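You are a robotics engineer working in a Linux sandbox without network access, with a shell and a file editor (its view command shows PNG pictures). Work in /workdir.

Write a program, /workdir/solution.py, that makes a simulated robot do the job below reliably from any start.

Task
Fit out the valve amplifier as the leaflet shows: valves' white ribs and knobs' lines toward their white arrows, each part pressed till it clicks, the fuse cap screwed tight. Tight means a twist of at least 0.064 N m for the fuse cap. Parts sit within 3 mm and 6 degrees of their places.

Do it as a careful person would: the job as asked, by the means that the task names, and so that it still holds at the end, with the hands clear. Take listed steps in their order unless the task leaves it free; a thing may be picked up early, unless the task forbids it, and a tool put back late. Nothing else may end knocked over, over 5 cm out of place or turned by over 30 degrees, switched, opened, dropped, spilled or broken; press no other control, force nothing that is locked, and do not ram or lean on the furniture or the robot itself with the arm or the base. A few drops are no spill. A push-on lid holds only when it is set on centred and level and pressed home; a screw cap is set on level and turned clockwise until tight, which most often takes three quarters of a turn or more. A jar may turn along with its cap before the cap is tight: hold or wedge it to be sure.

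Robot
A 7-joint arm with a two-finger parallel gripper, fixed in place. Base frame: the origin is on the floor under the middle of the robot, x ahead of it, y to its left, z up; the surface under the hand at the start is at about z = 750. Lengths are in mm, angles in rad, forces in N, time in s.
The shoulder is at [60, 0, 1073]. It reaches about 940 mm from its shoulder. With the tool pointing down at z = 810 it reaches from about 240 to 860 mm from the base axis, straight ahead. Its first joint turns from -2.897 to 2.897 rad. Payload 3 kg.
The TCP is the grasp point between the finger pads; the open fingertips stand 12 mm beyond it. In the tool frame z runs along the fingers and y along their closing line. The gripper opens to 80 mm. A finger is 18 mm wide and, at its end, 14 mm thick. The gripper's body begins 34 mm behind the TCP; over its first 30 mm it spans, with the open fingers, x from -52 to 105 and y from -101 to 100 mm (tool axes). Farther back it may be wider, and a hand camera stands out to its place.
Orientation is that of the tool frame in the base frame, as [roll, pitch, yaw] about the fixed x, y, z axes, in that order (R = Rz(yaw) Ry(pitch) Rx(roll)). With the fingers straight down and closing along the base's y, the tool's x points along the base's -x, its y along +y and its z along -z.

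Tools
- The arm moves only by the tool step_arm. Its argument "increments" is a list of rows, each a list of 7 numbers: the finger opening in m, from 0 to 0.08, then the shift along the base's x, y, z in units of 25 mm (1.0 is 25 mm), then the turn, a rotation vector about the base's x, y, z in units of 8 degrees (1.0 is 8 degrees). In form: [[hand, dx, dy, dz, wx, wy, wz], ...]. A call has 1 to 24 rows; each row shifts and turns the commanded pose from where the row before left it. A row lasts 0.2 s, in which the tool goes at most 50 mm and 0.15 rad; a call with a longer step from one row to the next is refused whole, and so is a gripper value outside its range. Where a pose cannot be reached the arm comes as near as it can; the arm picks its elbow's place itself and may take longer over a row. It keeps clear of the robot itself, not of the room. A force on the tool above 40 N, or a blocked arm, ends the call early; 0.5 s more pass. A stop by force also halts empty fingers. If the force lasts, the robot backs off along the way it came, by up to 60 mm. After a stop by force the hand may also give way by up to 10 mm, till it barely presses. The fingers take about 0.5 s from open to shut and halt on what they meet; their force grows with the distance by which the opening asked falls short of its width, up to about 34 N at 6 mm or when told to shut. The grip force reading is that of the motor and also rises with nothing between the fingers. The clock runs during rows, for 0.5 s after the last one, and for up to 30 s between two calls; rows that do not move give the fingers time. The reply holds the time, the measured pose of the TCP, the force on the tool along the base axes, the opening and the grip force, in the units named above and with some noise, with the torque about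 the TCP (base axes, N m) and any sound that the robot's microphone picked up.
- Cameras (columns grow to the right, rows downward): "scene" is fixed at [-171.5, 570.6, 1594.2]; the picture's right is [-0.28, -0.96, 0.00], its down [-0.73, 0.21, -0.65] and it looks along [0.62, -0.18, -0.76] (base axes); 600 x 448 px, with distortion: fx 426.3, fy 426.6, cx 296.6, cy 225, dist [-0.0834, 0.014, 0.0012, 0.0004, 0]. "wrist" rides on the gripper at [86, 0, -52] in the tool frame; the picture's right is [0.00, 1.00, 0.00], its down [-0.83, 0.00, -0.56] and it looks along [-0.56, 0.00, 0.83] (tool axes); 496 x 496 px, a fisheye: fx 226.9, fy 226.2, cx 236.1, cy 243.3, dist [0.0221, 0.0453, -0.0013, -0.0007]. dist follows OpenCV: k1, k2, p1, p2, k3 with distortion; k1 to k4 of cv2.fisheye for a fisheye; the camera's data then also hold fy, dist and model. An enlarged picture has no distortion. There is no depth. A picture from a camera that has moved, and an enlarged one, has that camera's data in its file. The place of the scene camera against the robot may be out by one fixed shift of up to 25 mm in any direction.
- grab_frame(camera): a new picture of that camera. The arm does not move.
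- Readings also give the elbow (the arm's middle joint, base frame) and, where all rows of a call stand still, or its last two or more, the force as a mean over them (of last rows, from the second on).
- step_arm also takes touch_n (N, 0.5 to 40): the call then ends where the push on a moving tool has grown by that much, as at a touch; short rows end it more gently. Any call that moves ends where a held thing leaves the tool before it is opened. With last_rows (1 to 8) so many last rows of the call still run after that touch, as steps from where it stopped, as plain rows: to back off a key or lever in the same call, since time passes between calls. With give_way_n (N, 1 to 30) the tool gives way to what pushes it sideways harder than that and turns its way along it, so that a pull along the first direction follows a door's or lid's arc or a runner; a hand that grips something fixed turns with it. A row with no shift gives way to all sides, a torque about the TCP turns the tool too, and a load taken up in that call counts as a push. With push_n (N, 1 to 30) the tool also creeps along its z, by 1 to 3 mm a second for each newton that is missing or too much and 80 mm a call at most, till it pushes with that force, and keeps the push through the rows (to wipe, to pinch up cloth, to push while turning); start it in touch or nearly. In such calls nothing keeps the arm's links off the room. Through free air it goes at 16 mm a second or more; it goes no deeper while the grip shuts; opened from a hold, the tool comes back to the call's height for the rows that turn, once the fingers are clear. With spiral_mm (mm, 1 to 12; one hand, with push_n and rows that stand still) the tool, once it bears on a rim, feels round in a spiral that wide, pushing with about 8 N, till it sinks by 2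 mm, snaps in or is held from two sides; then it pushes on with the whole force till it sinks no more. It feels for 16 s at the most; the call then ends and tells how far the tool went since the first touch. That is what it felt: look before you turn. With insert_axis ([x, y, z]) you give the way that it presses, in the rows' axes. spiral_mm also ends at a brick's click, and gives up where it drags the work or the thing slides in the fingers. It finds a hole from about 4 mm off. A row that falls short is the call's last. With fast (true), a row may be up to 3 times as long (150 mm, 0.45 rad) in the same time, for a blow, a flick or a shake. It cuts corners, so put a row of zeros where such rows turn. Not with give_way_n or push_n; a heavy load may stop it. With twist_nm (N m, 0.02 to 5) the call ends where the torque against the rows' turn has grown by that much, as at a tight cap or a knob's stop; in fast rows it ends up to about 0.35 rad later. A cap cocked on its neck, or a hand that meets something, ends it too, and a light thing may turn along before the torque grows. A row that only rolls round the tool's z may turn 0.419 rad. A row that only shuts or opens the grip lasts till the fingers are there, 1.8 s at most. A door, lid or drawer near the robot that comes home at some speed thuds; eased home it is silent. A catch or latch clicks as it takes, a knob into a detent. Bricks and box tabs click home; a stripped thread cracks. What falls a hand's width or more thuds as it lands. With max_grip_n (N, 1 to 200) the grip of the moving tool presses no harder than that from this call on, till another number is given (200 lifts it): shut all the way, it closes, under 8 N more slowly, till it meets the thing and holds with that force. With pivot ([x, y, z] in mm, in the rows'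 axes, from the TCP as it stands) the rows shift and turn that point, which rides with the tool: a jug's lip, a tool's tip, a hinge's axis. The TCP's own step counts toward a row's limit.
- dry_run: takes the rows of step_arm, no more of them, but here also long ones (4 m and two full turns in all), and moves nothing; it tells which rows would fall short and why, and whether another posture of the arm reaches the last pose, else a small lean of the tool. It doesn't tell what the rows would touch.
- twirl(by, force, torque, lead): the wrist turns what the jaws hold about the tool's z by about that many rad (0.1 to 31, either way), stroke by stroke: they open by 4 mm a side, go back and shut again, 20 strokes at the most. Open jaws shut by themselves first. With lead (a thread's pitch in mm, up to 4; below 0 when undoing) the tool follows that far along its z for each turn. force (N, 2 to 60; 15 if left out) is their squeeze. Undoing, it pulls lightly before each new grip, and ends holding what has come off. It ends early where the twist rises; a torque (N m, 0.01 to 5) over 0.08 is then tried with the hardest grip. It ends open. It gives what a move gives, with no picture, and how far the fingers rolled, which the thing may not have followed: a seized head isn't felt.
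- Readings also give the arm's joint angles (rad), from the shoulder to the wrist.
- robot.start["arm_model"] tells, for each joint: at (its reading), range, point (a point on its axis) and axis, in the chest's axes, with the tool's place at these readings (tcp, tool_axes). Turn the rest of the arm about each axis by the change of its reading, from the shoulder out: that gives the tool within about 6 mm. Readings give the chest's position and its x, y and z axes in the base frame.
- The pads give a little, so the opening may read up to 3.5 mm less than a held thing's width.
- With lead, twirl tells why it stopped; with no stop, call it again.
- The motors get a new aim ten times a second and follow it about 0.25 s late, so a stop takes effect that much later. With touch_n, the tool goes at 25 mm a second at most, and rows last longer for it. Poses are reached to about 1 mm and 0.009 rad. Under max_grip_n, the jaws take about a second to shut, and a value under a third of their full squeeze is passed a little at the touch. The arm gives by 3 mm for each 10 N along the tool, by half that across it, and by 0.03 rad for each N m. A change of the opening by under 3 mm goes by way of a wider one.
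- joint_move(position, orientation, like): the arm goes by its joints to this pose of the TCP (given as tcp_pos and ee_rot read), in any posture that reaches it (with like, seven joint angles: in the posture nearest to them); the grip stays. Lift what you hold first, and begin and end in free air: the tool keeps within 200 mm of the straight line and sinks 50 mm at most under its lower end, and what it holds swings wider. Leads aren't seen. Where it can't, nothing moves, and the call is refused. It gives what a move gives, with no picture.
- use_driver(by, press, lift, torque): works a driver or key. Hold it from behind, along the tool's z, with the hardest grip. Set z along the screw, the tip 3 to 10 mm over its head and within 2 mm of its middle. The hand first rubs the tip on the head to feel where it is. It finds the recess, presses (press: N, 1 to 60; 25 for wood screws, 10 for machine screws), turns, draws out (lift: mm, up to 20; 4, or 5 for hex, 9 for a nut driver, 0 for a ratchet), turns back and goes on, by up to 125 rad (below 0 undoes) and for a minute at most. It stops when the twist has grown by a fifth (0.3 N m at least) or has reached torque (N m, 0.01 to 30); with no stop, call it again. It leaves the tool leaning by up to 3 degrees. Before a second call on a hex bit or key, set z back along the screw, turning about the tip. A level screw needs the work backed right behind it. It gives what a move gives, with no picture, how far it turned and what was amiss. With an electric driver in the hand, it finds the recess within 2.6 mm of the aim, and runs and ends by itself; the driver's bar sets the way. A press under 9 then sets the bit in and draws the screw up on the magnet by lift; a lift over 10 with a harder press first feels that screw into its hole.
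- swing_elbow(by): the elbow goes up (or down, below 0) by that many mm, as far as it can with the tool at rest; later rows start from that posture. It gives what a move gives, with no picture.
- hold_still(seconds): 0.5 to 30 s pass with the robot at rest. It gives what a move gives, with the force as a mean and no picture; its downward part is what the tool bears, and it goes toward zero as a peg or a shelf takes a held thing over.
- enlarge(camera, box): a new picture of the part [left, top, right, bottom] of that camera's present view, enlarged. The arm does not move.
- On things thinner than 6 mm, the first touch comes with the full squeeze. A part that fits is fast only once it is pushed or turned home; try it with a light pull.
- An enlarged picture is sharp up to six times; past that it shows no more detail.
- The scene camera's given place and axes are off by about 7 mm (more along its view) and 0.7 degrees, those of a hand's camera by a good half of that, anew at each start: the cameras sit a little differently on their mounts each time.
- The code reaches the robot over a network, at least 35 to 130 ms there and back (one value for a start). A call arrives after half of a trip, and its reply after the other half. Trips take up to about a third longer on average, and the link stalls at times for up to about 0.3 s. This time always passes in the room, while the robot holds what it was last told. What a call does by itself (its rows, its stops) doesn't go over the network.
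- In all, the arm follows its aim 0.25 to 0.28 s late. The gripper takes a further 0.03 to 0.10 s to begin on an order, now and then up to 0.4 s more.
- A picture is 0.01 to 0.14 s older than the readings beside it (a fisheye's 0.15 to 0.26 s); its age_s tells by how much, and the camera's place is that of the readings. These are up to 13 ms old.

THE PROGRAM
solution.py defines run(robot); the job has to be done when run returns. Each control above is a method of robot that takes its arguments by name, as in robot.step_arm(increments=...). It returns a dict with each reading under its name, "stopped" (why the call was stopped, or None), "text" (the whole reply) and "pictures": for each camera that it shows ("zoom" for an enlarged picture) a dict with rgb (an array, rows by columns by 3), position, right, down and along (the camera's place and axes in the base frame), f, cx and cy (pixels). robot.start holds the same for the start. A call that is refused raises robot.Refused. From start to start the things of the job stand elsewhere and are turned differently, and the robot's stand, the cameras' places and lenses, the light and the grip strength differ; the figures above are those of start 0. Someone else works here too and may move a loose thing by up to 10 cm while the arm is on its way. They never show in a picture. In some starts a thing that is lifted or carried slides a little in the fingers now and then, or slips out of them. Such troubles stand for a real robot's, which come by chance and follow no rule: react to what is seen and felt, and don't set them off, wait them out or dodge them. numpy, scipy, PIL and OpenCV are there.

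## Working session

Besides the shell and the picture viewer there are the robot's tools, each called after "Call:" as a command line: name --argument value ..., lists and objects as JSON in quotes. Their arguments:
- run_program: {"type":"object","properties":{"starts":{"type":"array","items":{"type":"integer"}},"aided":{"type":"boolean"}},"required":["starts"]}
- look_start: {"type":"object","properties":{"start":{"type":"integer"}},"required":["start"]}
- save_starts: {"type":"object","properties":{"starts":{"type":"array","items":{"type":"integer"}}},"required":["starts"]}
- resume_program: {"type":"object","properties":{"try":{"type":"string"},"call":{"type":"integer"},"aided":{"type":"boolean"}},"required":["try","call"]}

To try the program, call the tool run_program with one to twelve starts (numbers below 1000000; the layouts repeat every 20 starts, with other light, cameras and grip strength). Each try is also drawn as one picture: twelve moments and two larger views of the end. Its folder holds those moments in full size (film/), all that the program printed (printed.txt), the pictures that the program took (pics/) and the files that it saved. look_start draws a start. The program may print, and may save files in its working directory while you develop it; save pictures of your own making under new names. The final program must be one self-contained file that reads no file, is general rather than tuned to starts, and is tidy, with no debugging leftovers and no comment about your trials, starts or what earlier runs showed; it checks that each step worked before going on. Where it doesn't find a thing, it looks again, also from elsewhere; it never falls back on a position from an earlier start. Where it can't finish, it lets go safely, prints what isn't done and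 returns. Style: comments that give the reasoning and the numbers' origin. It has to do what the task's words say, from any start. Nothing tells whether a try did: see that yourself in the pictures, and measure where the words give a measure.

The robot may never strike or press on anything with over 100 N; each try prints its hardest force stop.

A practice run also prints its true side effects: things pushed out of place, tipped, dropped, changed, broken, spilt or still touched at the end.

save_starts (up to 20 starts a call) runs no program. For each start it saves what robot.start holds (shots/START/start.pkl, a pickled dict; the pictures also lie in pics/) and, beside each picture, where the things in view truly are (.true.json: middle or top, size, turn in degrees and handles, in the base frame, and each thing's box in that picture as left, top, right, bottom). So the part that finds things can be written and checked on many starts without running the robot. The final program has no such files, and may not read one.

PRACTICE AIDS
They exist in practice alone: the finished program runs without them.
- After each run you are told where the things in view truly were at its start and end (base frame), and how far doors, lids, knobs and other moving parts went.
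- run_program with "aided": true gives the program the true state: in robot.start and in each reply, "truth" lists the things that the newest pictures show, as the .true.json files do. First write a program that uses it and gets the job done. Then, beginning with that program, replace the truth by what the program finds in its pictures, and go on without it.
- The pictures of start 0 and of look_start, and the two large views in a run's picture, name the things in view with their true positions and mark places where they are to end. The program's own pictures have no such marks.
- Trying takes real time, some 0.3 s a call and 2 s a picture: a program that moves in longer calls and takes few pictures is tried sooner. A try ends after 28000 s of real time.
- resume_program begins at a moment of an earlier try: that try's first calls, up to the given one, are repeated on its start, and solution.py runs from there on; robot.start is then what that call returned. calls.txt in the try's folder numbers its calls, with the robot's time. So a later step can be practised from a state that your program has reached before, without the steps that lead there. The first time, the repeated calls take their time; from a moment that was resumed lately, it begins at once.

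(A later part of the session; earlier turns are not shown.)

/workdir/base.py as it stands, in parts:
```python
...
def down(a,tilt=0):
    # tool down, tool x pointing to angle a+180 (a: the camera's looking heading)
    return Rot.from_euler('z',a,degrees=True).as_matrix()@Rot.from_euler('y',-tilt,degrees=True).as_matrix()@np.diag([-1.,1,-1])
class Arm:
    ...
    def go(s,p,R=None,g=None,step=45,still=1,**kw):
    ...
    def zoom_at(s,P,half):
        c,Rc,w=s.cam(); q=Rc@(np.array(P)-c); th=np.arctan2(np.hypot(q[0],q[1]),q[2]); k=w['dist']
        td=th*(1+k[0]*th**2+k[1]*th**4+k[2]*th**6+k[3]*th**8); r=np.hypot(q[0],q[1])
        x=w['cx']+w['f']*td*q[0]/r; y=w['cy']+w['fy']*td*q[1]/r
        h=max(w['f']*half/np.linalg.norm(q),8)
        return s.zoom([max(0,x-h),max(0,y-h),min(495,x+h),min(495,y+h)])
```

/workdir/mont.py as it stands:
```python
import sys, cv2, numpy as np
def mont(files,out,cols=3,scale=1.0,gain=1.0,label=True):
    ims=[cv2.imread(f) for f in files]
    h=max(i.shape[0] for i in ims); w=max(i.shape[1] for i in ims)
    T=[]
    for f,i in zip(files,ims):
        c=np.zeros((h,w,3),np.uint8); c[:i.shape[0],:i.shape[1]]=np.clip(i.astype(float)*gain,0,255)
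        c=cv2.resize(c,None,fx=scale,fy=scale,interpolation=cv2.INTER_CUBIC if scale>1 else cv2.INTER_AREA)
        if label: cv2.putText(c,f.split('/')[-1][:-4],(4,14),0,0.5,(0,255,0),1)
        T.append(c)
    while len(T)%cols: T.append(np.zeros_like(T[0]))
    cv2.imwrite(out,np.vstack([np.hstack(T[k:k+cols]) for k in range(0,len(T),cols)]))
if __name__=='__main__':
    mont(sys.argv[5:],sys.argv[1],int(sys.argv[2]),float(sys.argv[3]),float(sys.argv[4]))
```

View /tmp/a.png

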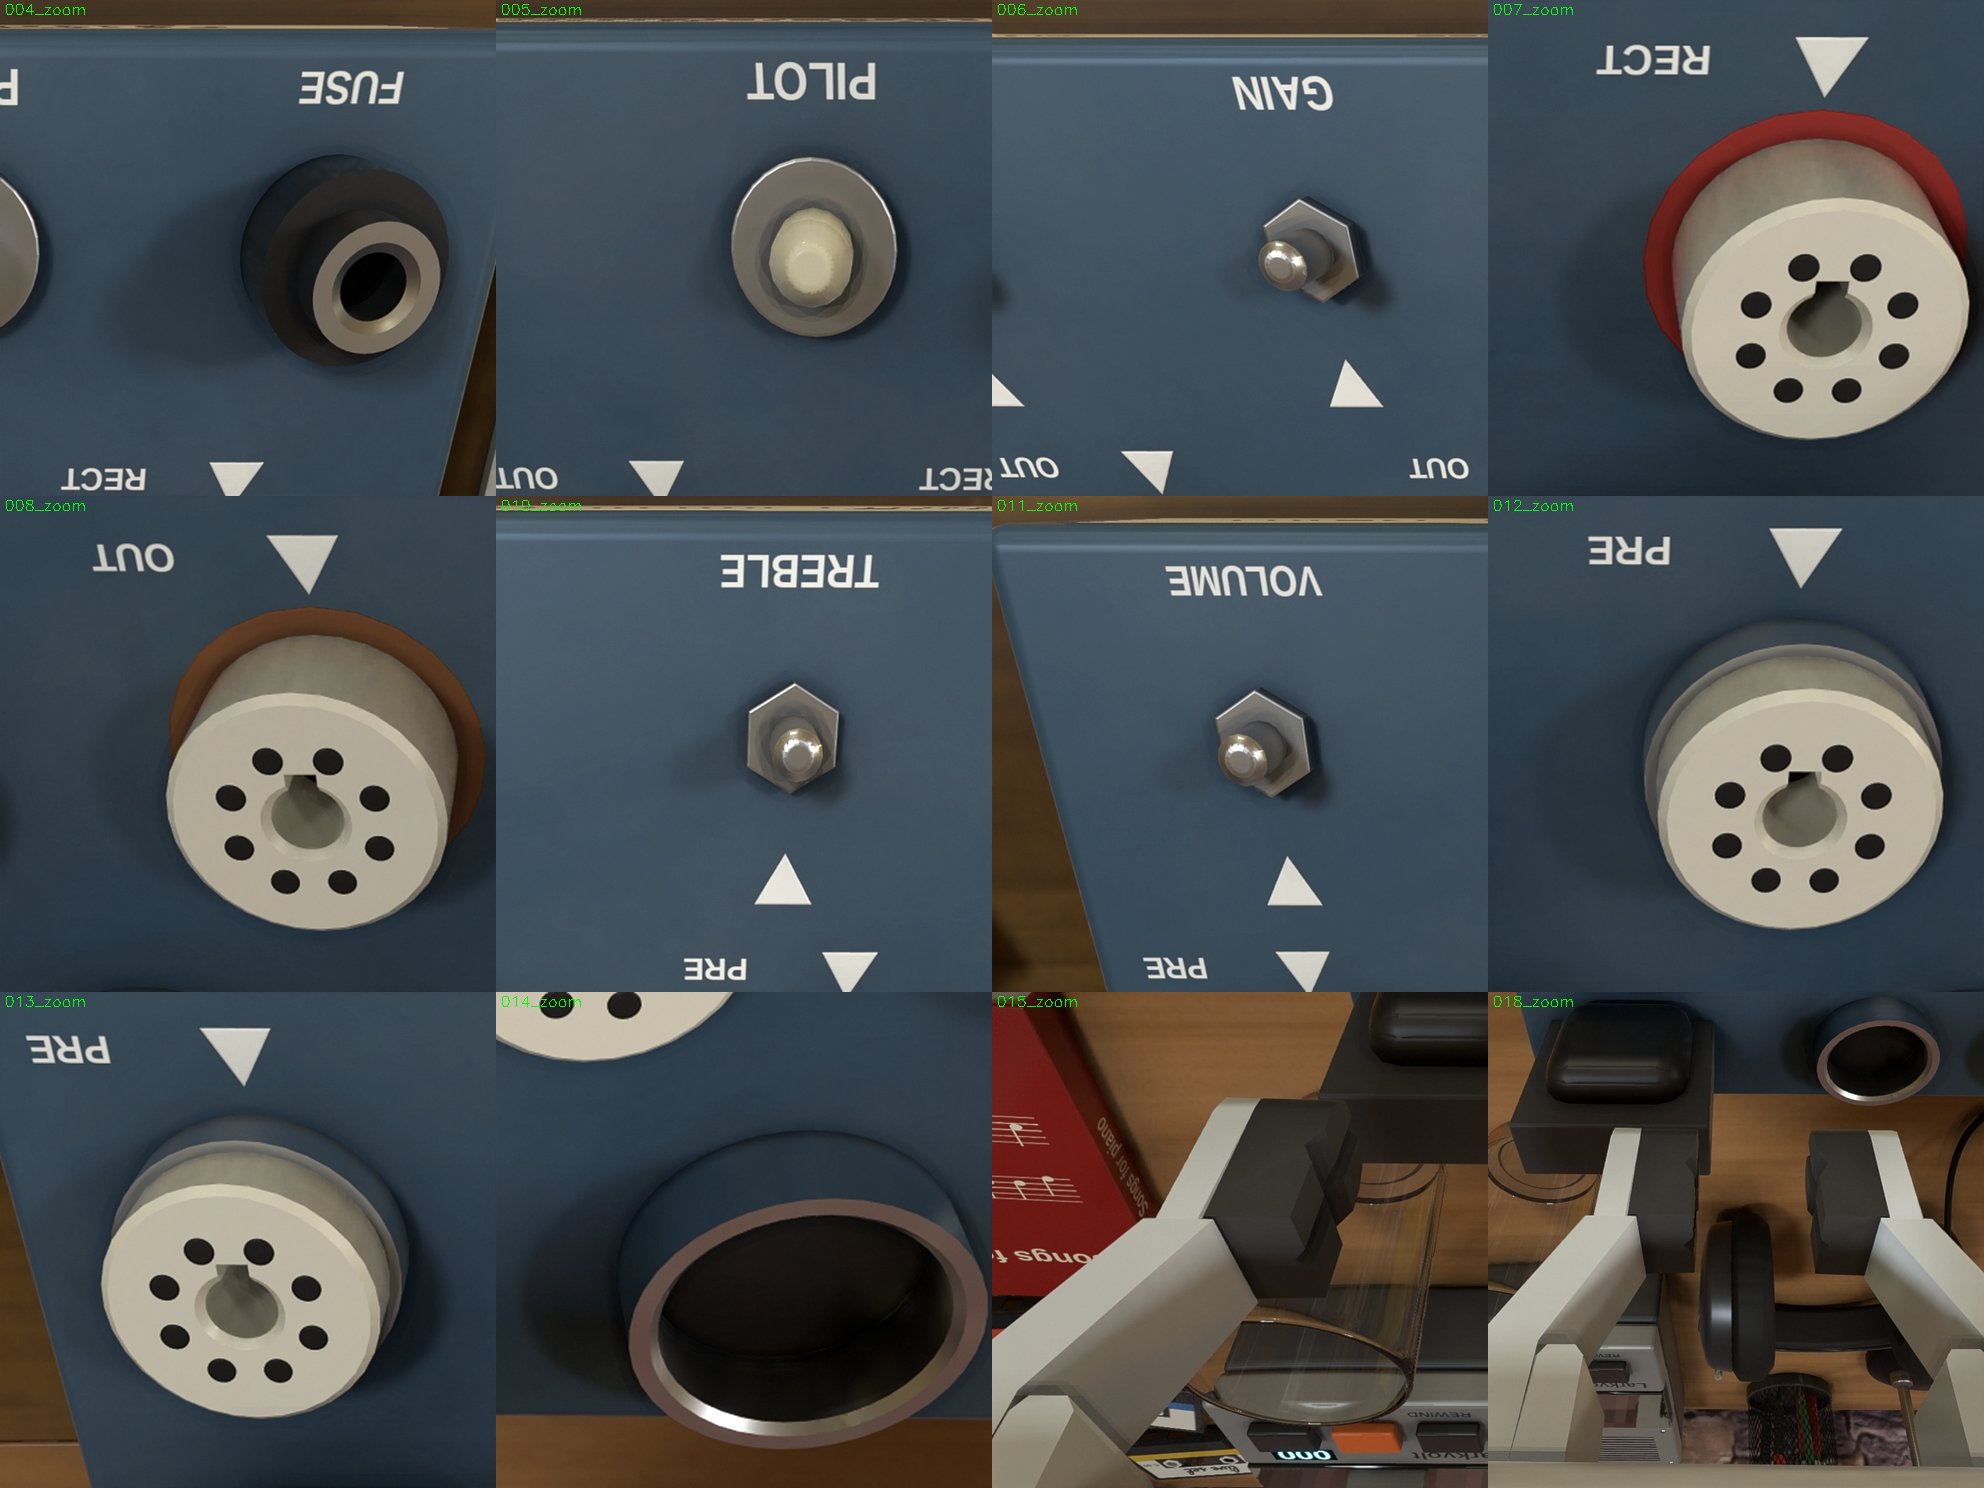

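View /tmp/b.png

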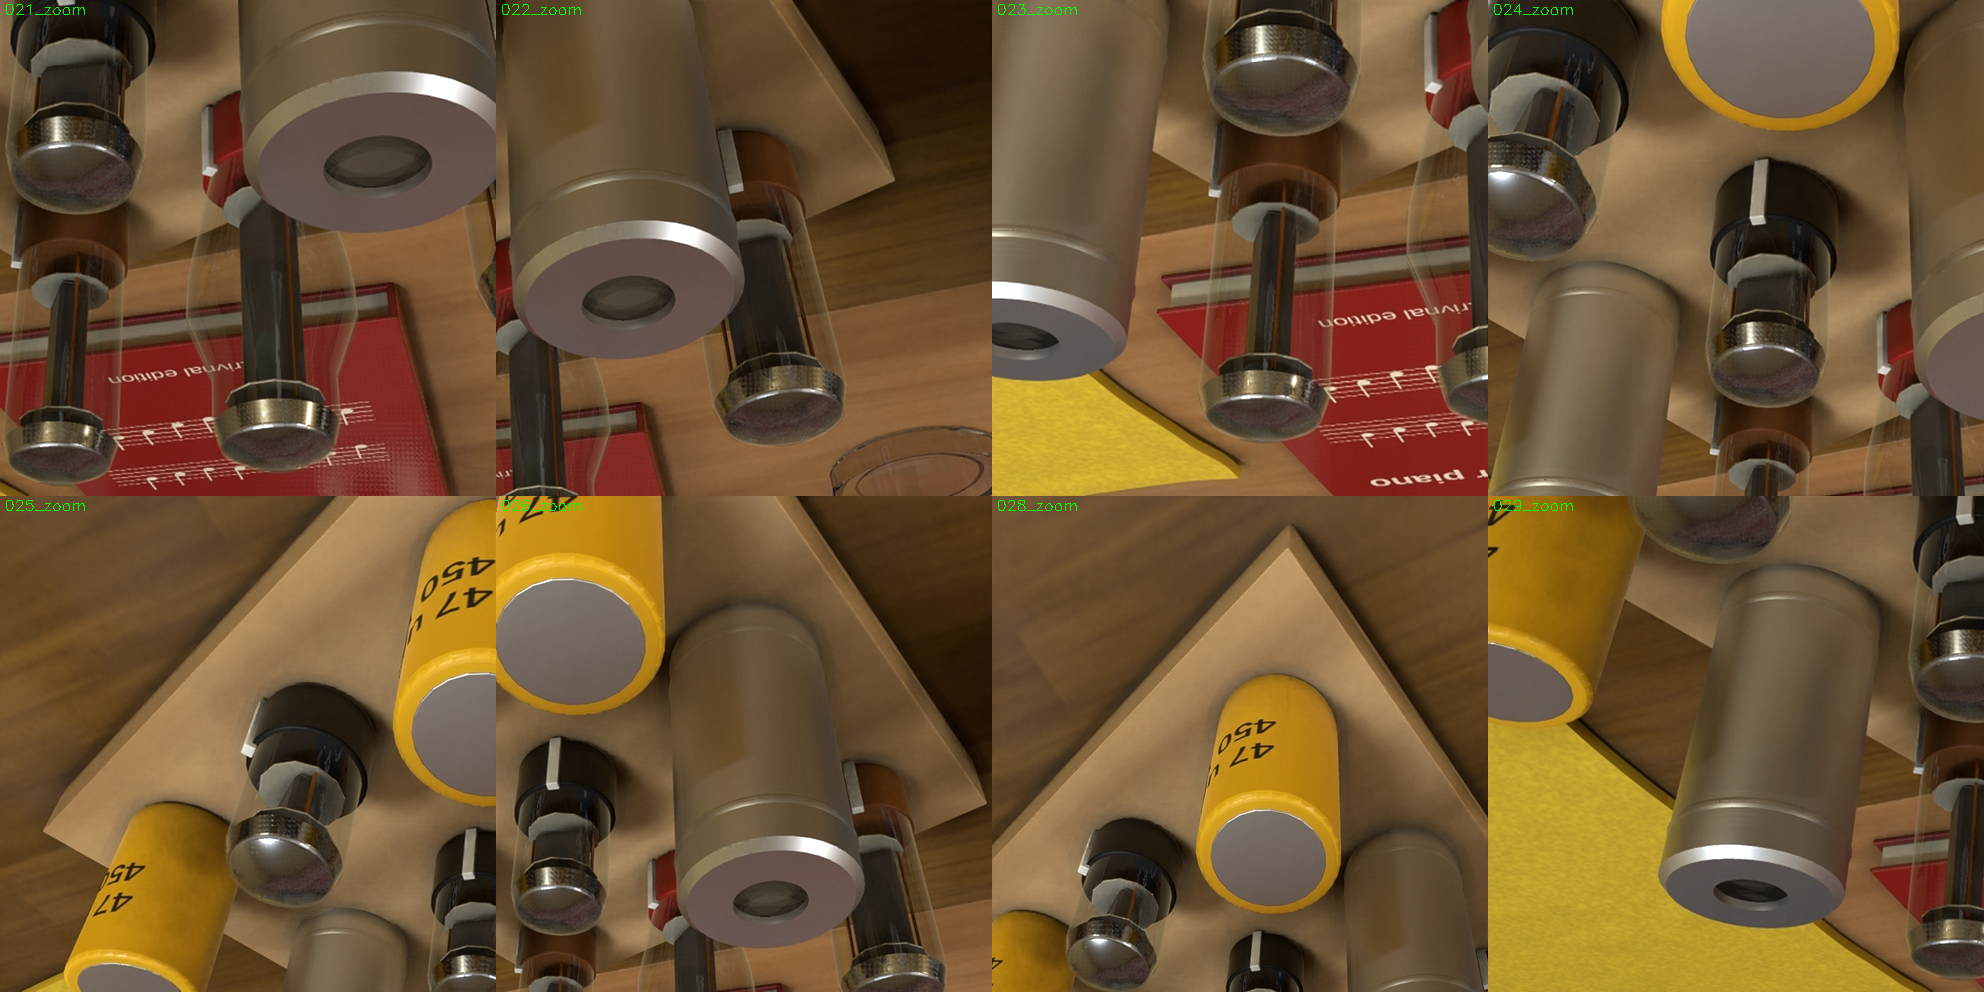

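```bash
cd /workdir; cat > dev.py <<'E'
import json, numpy as np, cv2
def load(path):
    path=path.replace('.png','').replace('.json','')
    d=json.load(open(path+'.json'))
    for k in('position','right','down','along'): d[k]=np.array(d[k],float)
    d['rgb']=cv2.imread(path+'.png')[:,:,::-1].copy()
    return d
def ray(p,x,y):
    d=p['right']*(x-p['cx'])/p['f']+p['down']*(y-p['cy'])/p['f']+p['along']; return d/np.linalg.norm(d)
def onz(p,x,y,z):
    d=ray(p,x,y); return p['position']+d*(z-p['position'][2])/d[2]
E
python3 - <<'E'
from dev import *
np.set_printoptions(precision=1,suppress=True)
p=load('runs/002_start1/pics/001_zoom')
a=np.radians(-46); R=np.array([[np.cos(a),np.sin(a),0],[-np.sin(a),np.cos(a),0],[0,0,1]]); c=np.array([612,398,0])
BL=onz(p,209,413,750); BR=onz(p,478,228,750); e=(BR-BL)/np.linalg.norm(BR-BL)
for q,B in (((88,157),BL),((391,25),BR)):
    d=ray(p,*q); t=(B-p['position'])@e/(d@e); print('top',R@(p['position']+t*d-c))
print(R@(BL-c),R@(BR-c))
p=load('runs/003_start1/pics/002_zoom')
print([R@(onz(p,*q,750)-c) for q in((63,195),(427,188))], 'tray',[R@(onz(p,*q,756)-c) for q in((193,68),(201,171))])
E
cat base.py > solution.py; cat >> solution.py <<'E'
def run(robot):
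    A=Arm(robot)
    T=robot.start['truth']
    ch=[t for t in T if t['name'].startswith('amp')][0]
    a=np.radians(ch['yaw']); u=np.array([np.cos(a),np.sin(a),0]); v=np.array([-np.sin(a),np.cos(a),0]); c=np.array(ch['centre']); c[2]=0
    P=lambda x,y,z: c+u*x+v*y+np.array([0,0,z])
    h=ch['yaw']+90
    A.go([A.p[0],A.p[1],1060])
    log=[]
    for dh,tilt,dist,x in [(0,0,260,0),(0,-20,230,0),(-45,0,250,0),(-90,0,250,20),(-90,-20,230,20),(-130,-10,250,20),(45,0,270,30),(20,15,270,30),(0,-10,190,-60),(0,-10,190,70)]:
        R=down(h+dh,tilt); cam=P(x,0,810)-R@np.array([-.56,0,.83])*dist; p=cam-R@np.array([86,0,-52])
        r=A.go(p,R,still=4); print(r['text'])
        z=A.zoom_at(P(x,-10,805),150 if dist>200 else 90)
        log.append((dict(r),z))
        f=robot.grab_frame(camera='wrist'); log.append((dict(f),f['pictures']['wrist']))
    pickle.dump(log,open('log.pkl','wb'))
E
```

```text
top [-588.    22.  1024.6]
top [-165.6   46.1 1010.8]
[-585.9  -97.9  750. ] [-163.2  -90.6  750. ]
[array([-191.4,  -80.6,  750. ]), array([-623.6,  -89.4,  750. ])] tray [array([-358.3, -208.7,  756. ]), array([-359.8, -116.3,  756. ])]
```

Call:
run_program --starts '[1,4]' --aided true

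```text
start 1: the program ran to its end; ended at 33 s after 32 calls; force stops 0; side effects: none; picture: runs/005_start1/film.png
truly, at the start (base frame, mm): amplifier chassis middle [612.0, 398.0, 805.0], turned -46.0 degrees; fuse middle [336.0, 419.0, 772.0], turned -45.0 degrees; rectifier valve middle [814.0, 168.0, 807.0], turned -1.0 degrees; output valve middle [756.0, 196.0, 801.0], turned -46.0 degrees; output valve middle [871.0, 139.0, 801.0], turned 9.0 degrees; preamp valve middle [785.0, 110.0, 790.0], turned -56.0 degrees; preamp valve middle [757.0, 53.0, 790.0], turned -11.0 degrees; valve shield middle [728.0, 139.0, 809.0], turned -26.0 degrees; capacitor middle [700.0, 82.0, 798.0], turned -26.0 degrees; valve shield middle [843.0, 82.0, 809.0], turned -26.0 degrees; capacitor middle [814.0, 25.0, 798.0], turned -26.0 degrees; pointer knob middle [282.0, 544.0, 766.0], turned -15.0 degrees; pointer knob middle [313.0, 513.0, 766.0], turned -70.0 degrees; pointer knob middle [344.0, 482.0, 766.0], turned -35.0 degrees; pointer knob middle [376.0, 451.0, 766.0], turned -90.0 degrees; lamp jewel middle [254.0, 500.0, 766.0], turned -45.0 degrees
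truly, at the end (base frame, mm): amplifier chassis middle [612.0, 398.0, 805.0], turned -46.0 degrees; fuse middle [336.0, 419.0, 772.0], turned -45.0 degrees; rectifier valve middle [814.0, 168.0, 807.0], turned -1.0 degrees; output valve middle [756.0, 196.0, 801.0], turned -46.0 degrees; output valve middle [871.0, 139.0, 801.0], turned 9.0 degrees; preamp valve middle [785.0, 110.0, 790.0], turned -56.0 degrees; preamp valve middle [757.0, 53.0, 790.0], turned -11.0 degrees; valve shield middle [728.0, 139.0, 809.0], turned -26.0 degrees; capacitor middle [700.0, 82.0, 798.0], turned -26.0 degrees; valve shield middle [843.0, 82.0, 809.0], turned -26.0 degrees; capacitor middle [814.0, 25.0, 798.0], turned -26.0 degrees; pointer knob middle [282.0, 544.0, 766.0], turned -15.0 degrees; pointer knob middle [313.0, 513.0, 766.0], turned -70.0 degrees; pointer knob middle [344.0, 482.0, 766.0], turned -35.0 degrees; pointer knob middle [376.0, 451.0, 766.0], turned -90.0 degrees; lamp jewel middle [254.0, 500.0, 766.0], turned -45.0 degrees
82.1] -> [631.2, 310.3, 981.3] [3.14, -0.003, -1.588] [0.2, -0.4, 1.0] None [] 1.39
t: 25.2
tcp_pos: [631.2, 310.3, 981.3]
ee_rot: [3.14, -0.003, -1.588]
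contact_force: [0.2, -0.4, 1.0]
mean force: [0.24, -0.46, 0.19]
wrist_torque: [-0.04, 0.0, 0.03]
opening: 79.9
gripper_force: 0.0
joint angles: [0.215, 0.412, 0.319, 1.763, -0.154, 0.993, -0.958]
elbow: [246.3, 70.9, 1330.2]
joints allow a turn about the tool's z of: [3.142, -3.142]
chest position: [-0.1, 0.1, 1073.0]
chest axes: [[1.0, 0.0, 0.0], [0.0, 1.0, 0.0], [0.0, 0.0, 1.0]]
1.59 times; it has an f, cx and cy of its own (496, 496, 3) 361.3 1.15
go [585.7 279.8 959.4] -> [585.7, 278.6, 958.8] [-3.142, 0.262, -2.021] [-1.0, -0.9, -0.9] None [] 1.57
t: 27.7
tcp_pos: [585.7, 278.6, 958.8]
ee_rot: [-3.142, 0.262, -2.021]
contact_force: [-1.0, -0.9, -0.9]
mean force: [-0.24, 0.09, 0.19]
wrist_torque: [0.02, -0.02, -0.02]
opening: 79.9
gripper_force: 0.1
joint angles: [0.119, 0.213, 0.353, 2.187, 0.168, 0.555, -0.799]
elbow: [197.9, 43.2, 1365.6]
joints allow a turn about the tool's z of: [2.967, -3.665]
chest position: [-0.1, 0.1, 1073.0]
chest axes: [[1.0, 0.0, 0.0], [0.0, 1.0, 0.0], [0.0, 0.0, 1.0]]
1.56 times; it has an f, cx and cy of its own (496, 496, 3) 354.3 1.35
go [569.1 440.  917.6] -> [568.9, 439.3, 915.3] [3.14, -0.178, -2.376] [-0.4, -0.3, -0.2] None [] 1.64
t: 30.2
tcp_pos: [568.9, 439.3, 915.3]
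ee_rot: [3.14, -0.178, -2.376]
contact_force: [-0.4, -0.3, -0.2]
mean force: [-0.15, 0.47, -0.2]
wrist_torque: [0.02, -0.01, -0.03]
opening: 79.9
gripper_force: 0.0
joint angles: [0.527, 0.658, 0.236, 1.504, -0.161, 1.176, 0.038]
elbow: [272.5, 144.8, 1274.4]
joints allow a turn about the tool's z of: [2.269, -4.014]
chest position: [-0.1, 0.1, 1073.0]
chest axes: [[1.0, 0.0, 0.0], [0.0, 1.0, 0.0], [0.0, 0.0, 1.0]]
1.95 times; it has an f, cx and cy of its own (496, 496, 3) 442.7 1.63
go [659.4 346.4 917.6] -> [659.8, 344.5, 915.5] [3.14, -0.178, -2.376] [0.3, 0.1, 0.2] None [] 1.52
t: 32.5
tcp_pos: [659.8, 344.5, 915.5]
ee_rot: [3.14, -0.178, -2.376]
contact_force: [0.3, 0.1, 0.2]
mean force: [0.47, -0.34, -0.23]
wrist_torque: [0.01, -0.02, -0.02]
opening: 79.9
gripper_force: 0.2
joint angles: [0.394, 0.717, 0.185, 1.395, -0.169, 1.218, -0.15]
elbow: [302.1, 118.1, 1259.2]
joints allow a turn about the tool's z of: [2.443, -3.84]
chest position: [-0.1, 0.1, 1073.0]
chest axes: [[1.0, 0.0, 0.0], [0.0, 1.0, 0.0], [0.0, 0.0, 1.0]]
1.95 times; it has an f, cx and cy of its own (496, 496, 3) 442.7 1.41

start 4: the program ran to its end; ended at 30 s after 32 calls; force stops 0; side effects: none; picture: runs/005_start4/film.png
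truly, at the start (base frame, mm): amplifier chassis middle [571.0, 372.0, 805.0], turned -45.0 degrees; fuse middle [282.0, 453.0, 772.0], turned -42.0 degrees; rectifier valve middle [827.0, 174.0, 807.0], turned -25.0 degrees; output valve middle [786.0, 223.0, 801.0], turned -70.0 degrees; output valve middle [868.0, 124.0, 801.0], turned -15.0 degrees; preamp valve middle [777.0, 133.0, 790.0], turned -80.0 degrees; preamp valve middle [728.0, 91.0, 790.0], turned -35.0 degrees; valve shield middle [737.0, 182.0, 809.0], turned -50.0 degrees; capacitor middle [688.0, 141.0, 798.0], turned -50.0 degrees; valve shield middle [819.0, 84.0, 809.0], turned -50.0 degrees; capacitor middle [770.0, 43.0, 798.0], turned -50.0 degrees; pointer knob middle [222.0, 575.0, 766.0], turned -12.0 degrees; pointer knob middle [254.0, 545.0, 766.0], turned -67.0 degrees; pointer knob middle [287.0, 516.0, 766.0], turned -32.0 degrees; pointer knob middle [320.0, 487.0, 766.0], turned -87.0 degrees; lamp jewel middle [196.0, 530.0, 766.0], turned -42.0 degrees
truly, at the end (base frame, mm): amplifier chassis middle [571.0, 372.0, 805.0], turned -45.0 degrees; fuse middle [282.0, 453.0, 772.0], turned -42.0 degrees; rectifier valve middle [827.0, 174.0, 807.0], turned -25.0 degrees; output valve middle [786.0, 223.0, 801.0], turned -70.0 degrees; output valve middle [868.0, 124.0, 801.0], turned -15.0 degrees; preamp valve middle [777.0, 133.0, 790.0], turned -80.0 degrees; preamp valve middle [728.0, 91.0, 790.0], turned -35.0 degrees; valve shield middle [737.0, 182.0, 809.0], turned -50.0 degrees; capacitor middle [688.0, 141.0, 798.0], turned -50.0 degrees; valve shield middle [819.0, 84.0, 809.0], turned -50.0 degrees; capacitor middle [770.0, 43.0, 798.0], turned -50.0 degrees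; pointer knob middle [222.0, 575.0, 766.0], turned -12.0 degrees; pointer knob middle [254.0, 545.0, 766.0], turned -67.0 degrees; pointer knob middle [287.0, 516.0, 766.0], turned -32.0 degrees; pointer knob middle [320.0, 487.0, 766.0], turned -87.0 degrees; lamp jewel middle [196.0, 530.0, 766.0], turned -42.0 degrees
92.2 285.6 982.1] -> [592.5, 285.6, 982.3] [3.142, -0.004, -1.567] [0.4, 0.5, -0.1] None [] 1.44
t: 22.9
tcp_pos: [592.5, 285.6, 982.3]
ee_rot: [3.142, -0.004, -1.567]
contact_force: [0.4, 0.5, -0.1]
mean force: [-0.25, -0.13, -0.22]
wrist_torque: [0.02, 0.02, -0.01]
opening: 79.9
gripper_force: 0.1
joint angles: [0.195, 0.274, 0.314, 1.96, -0.11, 0.925, -1.007]
elbow: [215.0, 57.3, 1356.3]
joints allow a turn about the tool's z of: [3.142, -3.142]
chest position: [0.1, 0.0, 1073.0]
chest axes: [[1.0, 0.0, 0.0], [0.0, 1.0, 0.0], [0.0, 0.0, 1.0]]
1.59 times; it has an f, cx and cy of its own (496, 496, 3) 361.5 1.1
go [546.8 253.3 959.4] -> [547.3, 253.2, 959.2] [3.141, 0.265, -2.004] [0.2, -0.5, 0.7] None [] 1.36
t: 25.3
tcp_pos: [547.3, 253.2, 959.2]
ee_rot: [3.141, 0.265, -2.004]
contact_force: [0.2, -0.5, 0.7]
mean force: [-0.05, -0.2, -0.25]
wrist_torque: [0.01, 0.0, -0.01]
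opening: 79.9
gripper_force: 0.0
joint angles: [0.124, 0.089, 0.337, 2.344, 0.276, 0.524, -0.908]
elbow: [161.6, 41.4, 1382.1]
joints allow a turn about the tool's z of: [2.967, -2.793]
chest position: [0.1, 0.0, 1073.0]
chest axes: [[1.0, 0.0, 0.0], [0.0, 1.0, 0.0], [0.0, 0.0, 1.0]]
1.55 times; it has an f, cx and cy of its own (496, 496, 3) 352.0 1.23
go [527.3 413.2 917.6] -> [525.2, 413.8, 915.3] [-3.138, -0.174, -2.355] [0.5, -0.5, 0.9] None [] 1.6
t: 27.6
tcp_pos: [525.2, 413.8, 915.3]
ee_rot: [-3.138, -0.174, -2.355]
contact_force: [0.5, -0.5, 0.9]
mean force: [-0.1, 0.3, -0.27]
wrist_torque: [0.02, 0.0, 0.01]
opening: 79.9
gripper_force: 0.1
joint angles: [0.48, 0.51, 0.284, 1.759, -0.169, 1.073, 0.049]
elbow: [245.5, 125.1, 1308.8]
joints allow a turn about the tool's z of: [2.269, -4.014]
chest position: [0.1, 0.0, 1073.0]
chest axes: [[1.0, 0.0, 0.0], [0.0, 1.0, 0.0], [0.0, 0.0, 1.0]]
1.95 times; it has an f, cx and cy of its own (496, 496, 3) 443.3 1.67
go [619.3 321.3 917.6] -> [616.8, 320.6, 915.4] [-3.138, -0.174, -2.355] [0.6, 0.3, -0.4] None [] 1.49
t: 29.7
tcp_pos: [616.8, 320.6, 915.4]
ee_rot: [-3.138, -0.174, -2.355]
contact_force: [0.6, 0.3, -0.4]
mean force: [0.35, -0.02, 0.04]
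wrist_torque: [-0.03, -0.04, 0.02]
opening: 79.9
gripper_force: 0.1
joint angles: [0.346, 0.559, 0.222, 1.67, -0.182, 1.103, -0.147]
elbow: [272.6, 99.0, 1299.4]
joints allow a turn about the tool's z of: [2.443, -3.84]
chest position: [0.1, 0.0, 1073.0]
chest axes: [[1.0, 0.0, 0.0], [0.0, 1.0, 0.0], [0.0, 0.0, 1.0]]
1.97 times; it has an f, cx and cy of its own (496, 496, 3) 446.3 1.37
```

```bash
cd /workdir; ls runs/005_start1; python3 mont.py /tmp/a.png 4 1 1.2 runs/005_start4/pics/*_zoom.png runs/005_start4/pics/00[47]_wrist.png; grep -E "^go" runs/005_start4/printed.txt
```

```text
calls.txt
film
film.png
log.pkl
pics
printed.txt
solution.py
go [ 492.6   56.7 1060. ] -> [492.9, 56.7, 1061.0] [-3.142, 0.0, -3.142] [-0.3, -0.5, 0.5] None [] 0.89
go [528.9 329.9 973.8] -> [530.5, 327.4, 972.9] [3.138, -0.002, -2.359] [-0.7, 0.8, -0.4] None [] 2.38
go [576.2 377.2 955.2] -> [578.1, 376.8, 955.9] [3.142, -0.347, -2.358] [-0.3, -0.1, 0.4] None [] 1.54
go [517.  372.  965.5] -> [517.2, 372.5, 964.8] [3.14, 0.002, -3.138] [-0.5, 0.6, -0.6] None [] 2.2
go [547.  396.  965.5] -> [547.1, 396.0, 964.8] [-3.14, 0.002, 2.354] [0.9, -0.3, 0.2] None [] 2.31
go [590.3 352.7 955.2] -> [590.2, 353.3, 956.1] [3.136, -0.344, 2.362] [0.0, 0.2, 0.8] None [] 1.57
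go [582.9 383.9 972.5] -> [583.8, 385.0, 972.2] [3.142, -0.174, 1.658] [0.1, 0.0, -0.3] None [] 1.84
go [592.2 285.6 982.1] -> [592.5, 285.6, 982.3] [3.142, -0.004, -1.567] [0.4, 0.5, -0.1] None [] 1.44
go [546.8 253.3 959.4] -> [547.3, 253.2, 959.2] [3.141, 0.265, -2.004] [0.2, -0.5, 0.7] None [] 1.36
go [527.3 413.2 917.6] -> [525.2, 413.8, 915.3] [-3.138, -0.174, -2.355] [0.5, -0.5, 0.9] None [] 1.6
go [619.3 321.3 917.6] -> [616.8, 320.6, 915.4] [-3.138, -0.174, -2.355] [0.6, 0.3, -0.4] None [] 1.49
```

View /tmp/a.png

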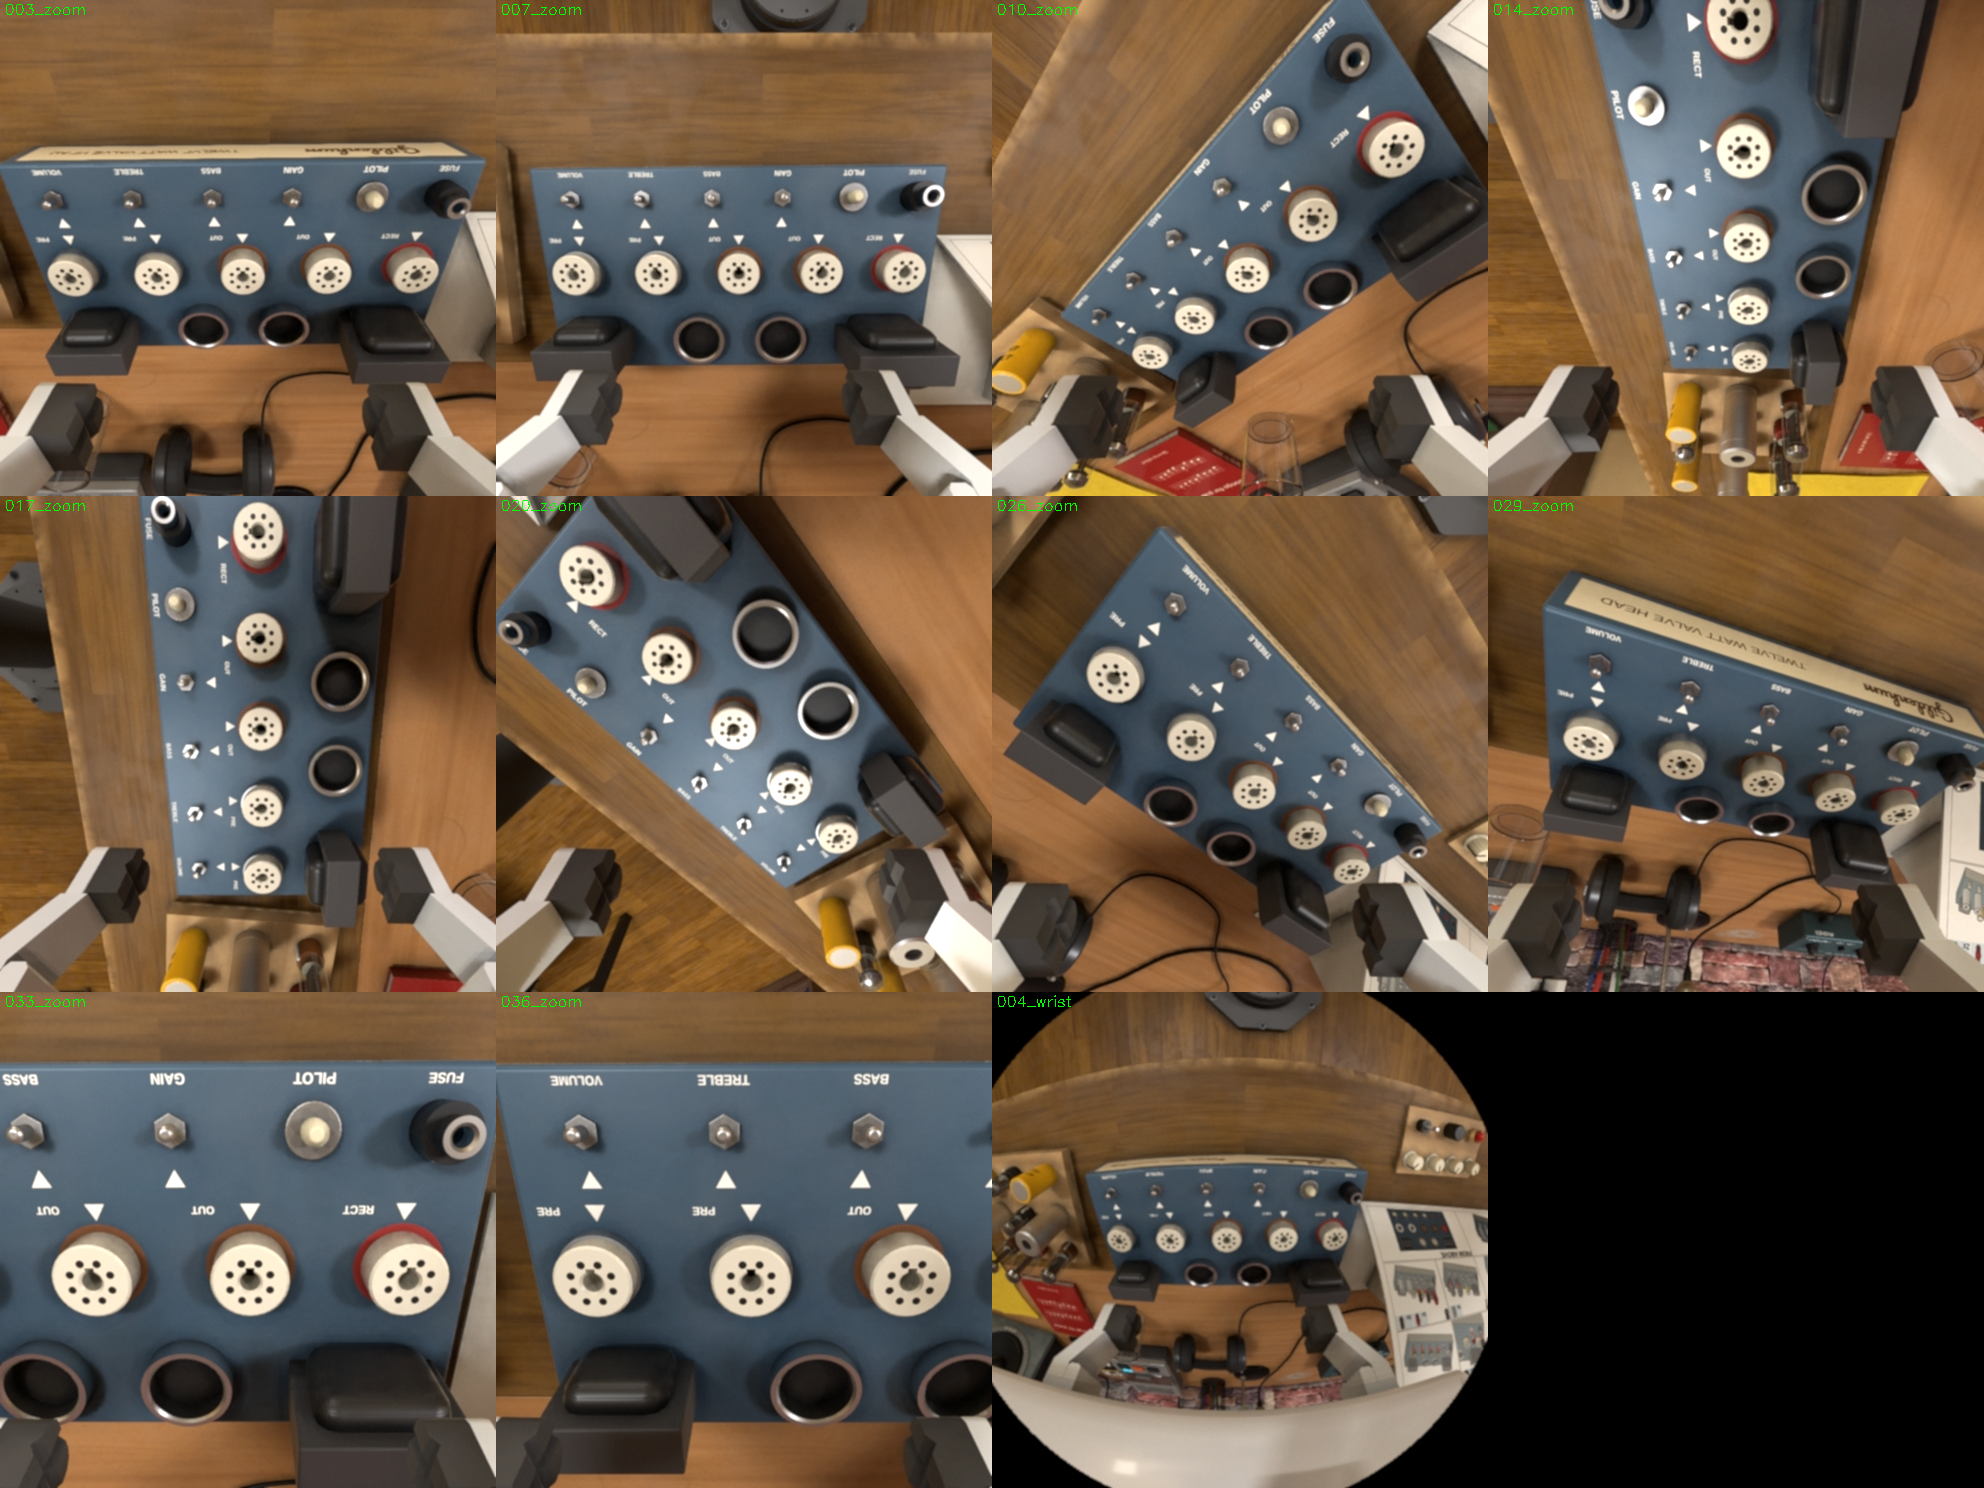

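```bash
cd /workdir; cat > ba1.py <<'E'
from dev import *
import pickle, sys
from scipy.spatial.transform import Rotation as Rot
from scipy.optimize import least_squares
from scipy import ndimage as ndi
np.set_printoptions(precision=3,suppress=True,linewidth=200)
def proj(p,P,he=None):
    C=p['position']; R=np.array([p['right'],p['down'],p['along']])
    q=(P-C)@R.T
    if he is not None: q=Rot.from_rotvec(he[3:6]).apply(q-he[:3])
    f=p['f']*(1+(he[6] if he is not None and len(he)>6 else 0))
    return np.stack([p['cx']+f*q[...,0]/q[...,2],p['cy']+f*q[...,1]/q[...,2]],-1)
def world(L,c):
    a=c[3]; R=np.array([[np.cos(a),-np.sin(a),0],[np.sin(a),np.cos(a),0],[0,0,1]])
    return L@R.T+c[:3]
def rect(p,c,x0,x1,y0,y1,z,s,he=None):
    X,Y=np.meshgrid(np.arange(x0,x1,s),np.arange(y0,y1,s)); L=np.stack([X,Y,np.full_like(X,z)],-1)
    uv=proj(p,world(L.reshape(-1,3),c),he).reshape(*X.shape,2).astype(np.float32)
    return cv2.remap(p['rgb'],uv[...,0],uv[...,1],cv2.INTER_CUBIC)
def run(path,c0):
    log=pickle.load(open(path,'rb')); pics=[z for r,z in log[0::2]]
    SX=[-128,-66,-4,60,124]; z0=60.; obs=[]
    c=np.array(c0,float); he=np.zeros(6); S=np.array([[x,-3.] for x in SX]); rad=9.
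    ang=np.radians(22.5+45*np.arange(8)); D=np.stack([np.cos(ang),np.sin(ang)],1)
    for it in range(3):
        obs=[]
        for i,p in enumerate(pics):
            for k in range(5):
                s=.2; W=30 if it==0 else 18
                im=rect(p,c,S[k,0]-W,S[k,0]+W,S[k,1]-W,S[k,1]+W,z0,s,he).astype(np.float32).mean(2)
                X,Y=np.meshgrid(np.arange(-13,13.01,s),np.arange(-13,13.01,s)); t=np.ones_like(X)
                for d in D: t[np.hypot(X-rad*d[0],Y-rad*d[1])<1.6]=0
                t[np.hypot(X,Y)<4]=.4
                t=ndi.gaussian_filter(t,2).astype(np.float32); m=(np.hypot(X,Y)<13).astype(np.float32)
                r=np.nan_to_num(cv2.matchTemplate(im,t,cv2.TM_CCOEFF_NORMED,mask=m),posinf=0,neginf=0); _,sc,_,l=cv2.minMaxLoc(r)
                if sc<.55: continue
                ctr=S[k]-W+13+np.array(l)*s
                X,Y=np.meshgrid(np.arange(im.shape[1])*s+S[k,0]-W,np.arange(im.shape[0])*s+S[k,1]-W)
                for j,d in enumerate(D):
                    q=ctr+rad*d
                    for _ in range(4):
                        rr=np.hypot(X-q[0],Y-q[1]); bg=np.percentile(im[rr<3.2],85); w=np.clip(bg-im-.25*(bg-im[rr<3.2].min()),0,None)*(rr<2.9)
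                        q=np.array([(w*X).sum(),(w*Y).sum()])/w.sum()
                    uv=proj(p,world(np.array([[q[0],q[1],z0]]),c),he)[0]
                    if (uv>4).all() and (uv<491).all(): obs.append((i,k,j,*uv))
        O=np.array(obs); I=O[:,0].astype(int); K=O[:,1].astype(int); J=O[:,2].astype(int)
        def res(x):
            he=np.r_[x[:6],x[18]*FREEF]; cc=x[6:10]; sx=np.r_[x[10:12],SX[2],x[12:14]]; zz=np.r_[x[15:17],0,x[17],x[19]]*FREEZ
            L=np.stack([sx[K]+x[14]*D[J,0],-3+x[14]*D[J,1],z0+zz[K]],1); Pw=world(L,cc); out=np.zeros((len(O),2))
            for i,p in enumerate(pics):
                m=I==i; out[m]=proj(p,Pw[m],he)-O[m,3:]
            return out.ravel()
        x0=np.r_[he[:6],c,S[[0,1,3,4],0],rad,0,0,0,0,0]
        sol=least_squares(res,x0,loss='soft_l1',f_scale=.3,x_scale='jac'); x=sol.x
        he=np.r_[x[:6],x[18]*FREEF]; c=x[6:10]; S[[0,1,3,4],0]=x[10:14]; rad=x[14]
        r=res(x).reshape(-1,2)
    print(len(O),'rms',r.std(0),'he',he[:3],np.degrees(he[3:6]),'df',he[6],'c',c[:3],np.degrees(c[3]),'S',S[:,0],'rad',rad,'z',x[[15,16,17,19]])
    print([r[I==i].mean(0) for i in range(len(pics))])
    return pics,he,c
FREEF=0;FREEZ=1
if __name__=='__main__':
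  for FREEF in (0,1):
    run('runs/005_start1/log.pkl',[612,398,750,np.radians(-46)])
    run('runs/005_start4/log.pkl',[571,372,750,np.radians(-45)])
E
python3 ba1.py
```

```text
360 rms [0.228 0.154] he [-4.432 -1.718  0.941] [0.198 0.252 0.442] df -0.0 c [614.383 394.105 759.447] -46.10791818834065 S [-131.753  -67.888   -4.      59.945  123.809] rad 8.724090288410967 z [0.102 0.02  0.022 0.037]
[array([ 0.16 , -0.174]), array([ 0.236, -0.27 ]), array([0.448, 0.105]), array([0.157, 0.161]), array([-0.117,  0.147]), array([-0.163,  0.003]), array([-0.196,  0.083]), array([-0.088, -0.086]), array([-0.145,  0.003]), array([-0.024,  0.002])]
360 rms [0.203 0.149] he [ 3.697 -2.039 -0.638] [-0.233 -0.027  0.056] df -0.0 c [573.156 368.736 759.678] -44.63888087274977 S [-131.992  -67.996   -4.      60.086  124.113] rad 8.741895850412488 z [-0.064 -0.035  0.009  0.067]
[array([ 0.261, -0.138]), array([0.134, 0.104]), array([0.016, 0.083]), array([0.169, 0.162]), array([-0.238,  0.043]), array([-0.001, -0.089]), array([0.059, 0.018]), array([-0.379, -0.035]), array([-0.076, -0.078]), array([ 0.025, -0.054])]
360 rms [0.215 0.165] he [-4.488 -1.767  0.229] [0.22  0.236 0.438] df 0.003161452236246471 c [614.385 394.107 759.536] -46.11115644615746 S [-131.76   -67.876   -4.      59.936  123.799] rad 8.725098215402673 z [ 0.055 -0.015  0.002  0.002]
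[array([ 0.139, -0.19 ]), array([ 0.221, -0.297]), array([0.408, 0.124]), array([0.149, 0.181]), array([-0.116,  0.133]), array([-0.163, -0.017]), array([-0.18 ,  0.083]), array([-0.072, -0.087]), array([-0.158,  0.021]), array([-0.003,  0.011])]
360 rms [0.203 0.149] he [ 3.696 -2.039 -0.642] [-0.233 -0.027  0.056] df 1.8101331563743185e-05 c [573.156 368.736 759.679] -44.638877539395956 S [-131.992  -67.996   -4.      60.086  124.113] rad 8.74190703635404 z [-0.065 -0.035  0.009  0.067]
[array([ 0.261, -0.138]), array([0.134, 0.103]), array([0.015, 0.083]), array([0.169, 0.163]), array([-0.238,  0.043]), array([-0.001, -0.089]), array([0.06 , 0.018]), array([-0.379, -0.035]), array([-0.076, -0.078]), array([ 0.025, -0.054])]
```

```bash
cd /workdir; cat > meas1.py <<'E'
from ba1 import *
import ba1
pics,he,c=run('runs/005_start1/log.pkl',[612,398,750,np.radians(-46)])
c=np.r_[world(np.array([[-4,-3+4,0]]),c)[0],c[3]]; c[2]-=9.5
print(c)
def sweep(x,y,w,zs,views):
    best=[]
    for z in zs:
        ims=[rect(pics[i],c,x-w,x+w,y-w,y+w,z,.25,he).astype(float).mean(2) for i in views]
        ims=[(i-i.mean())/i.std() for i in ims]; m=np.mean(ims,0); best.append(m.var())
    return zs[np.argmax(best)],max(best)
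print('deck',sweep(0,-35,10,np.arange(40,60,.25),[0,1,2,3,4,8,9]))
ims=[rect(pics[i],c,-165,165,-90,90,55,.2,he)[::-1,:,::-1] for i in (1,)]
cv2.imwrite('/tmp/a.png',np.vstack(ims))
E
python3 meas1.py
```

```text
360 rms [0.228 0.154] he [-4.432 -1.718  0.941] [0.198 0.252 0.442] df -0.0 c [614.383 394.105 759.447] -46.10791818834065 S [-131.753  -67.888   -4.      59.945  123.809] rad 8.724090288410967 z [0.102 0.02  0.022 0.037]
[array([ 0.16 , -0.174]), array([ 0.236, -0.27 ]), array([0.448, 0.105]), array([0.157, 0.161]), array([-0.117,  0.147]), array([-0.163,  0.003]), array([-0.196,  0.083]), array([-0.088, -0.086]), array([-0.145,  0.003]), array([-0.024,  0.002])]
[612.33  397.681 749.947  -0.805]
deck (np.float64(53.5), np.float64(0.96379335859149))
```

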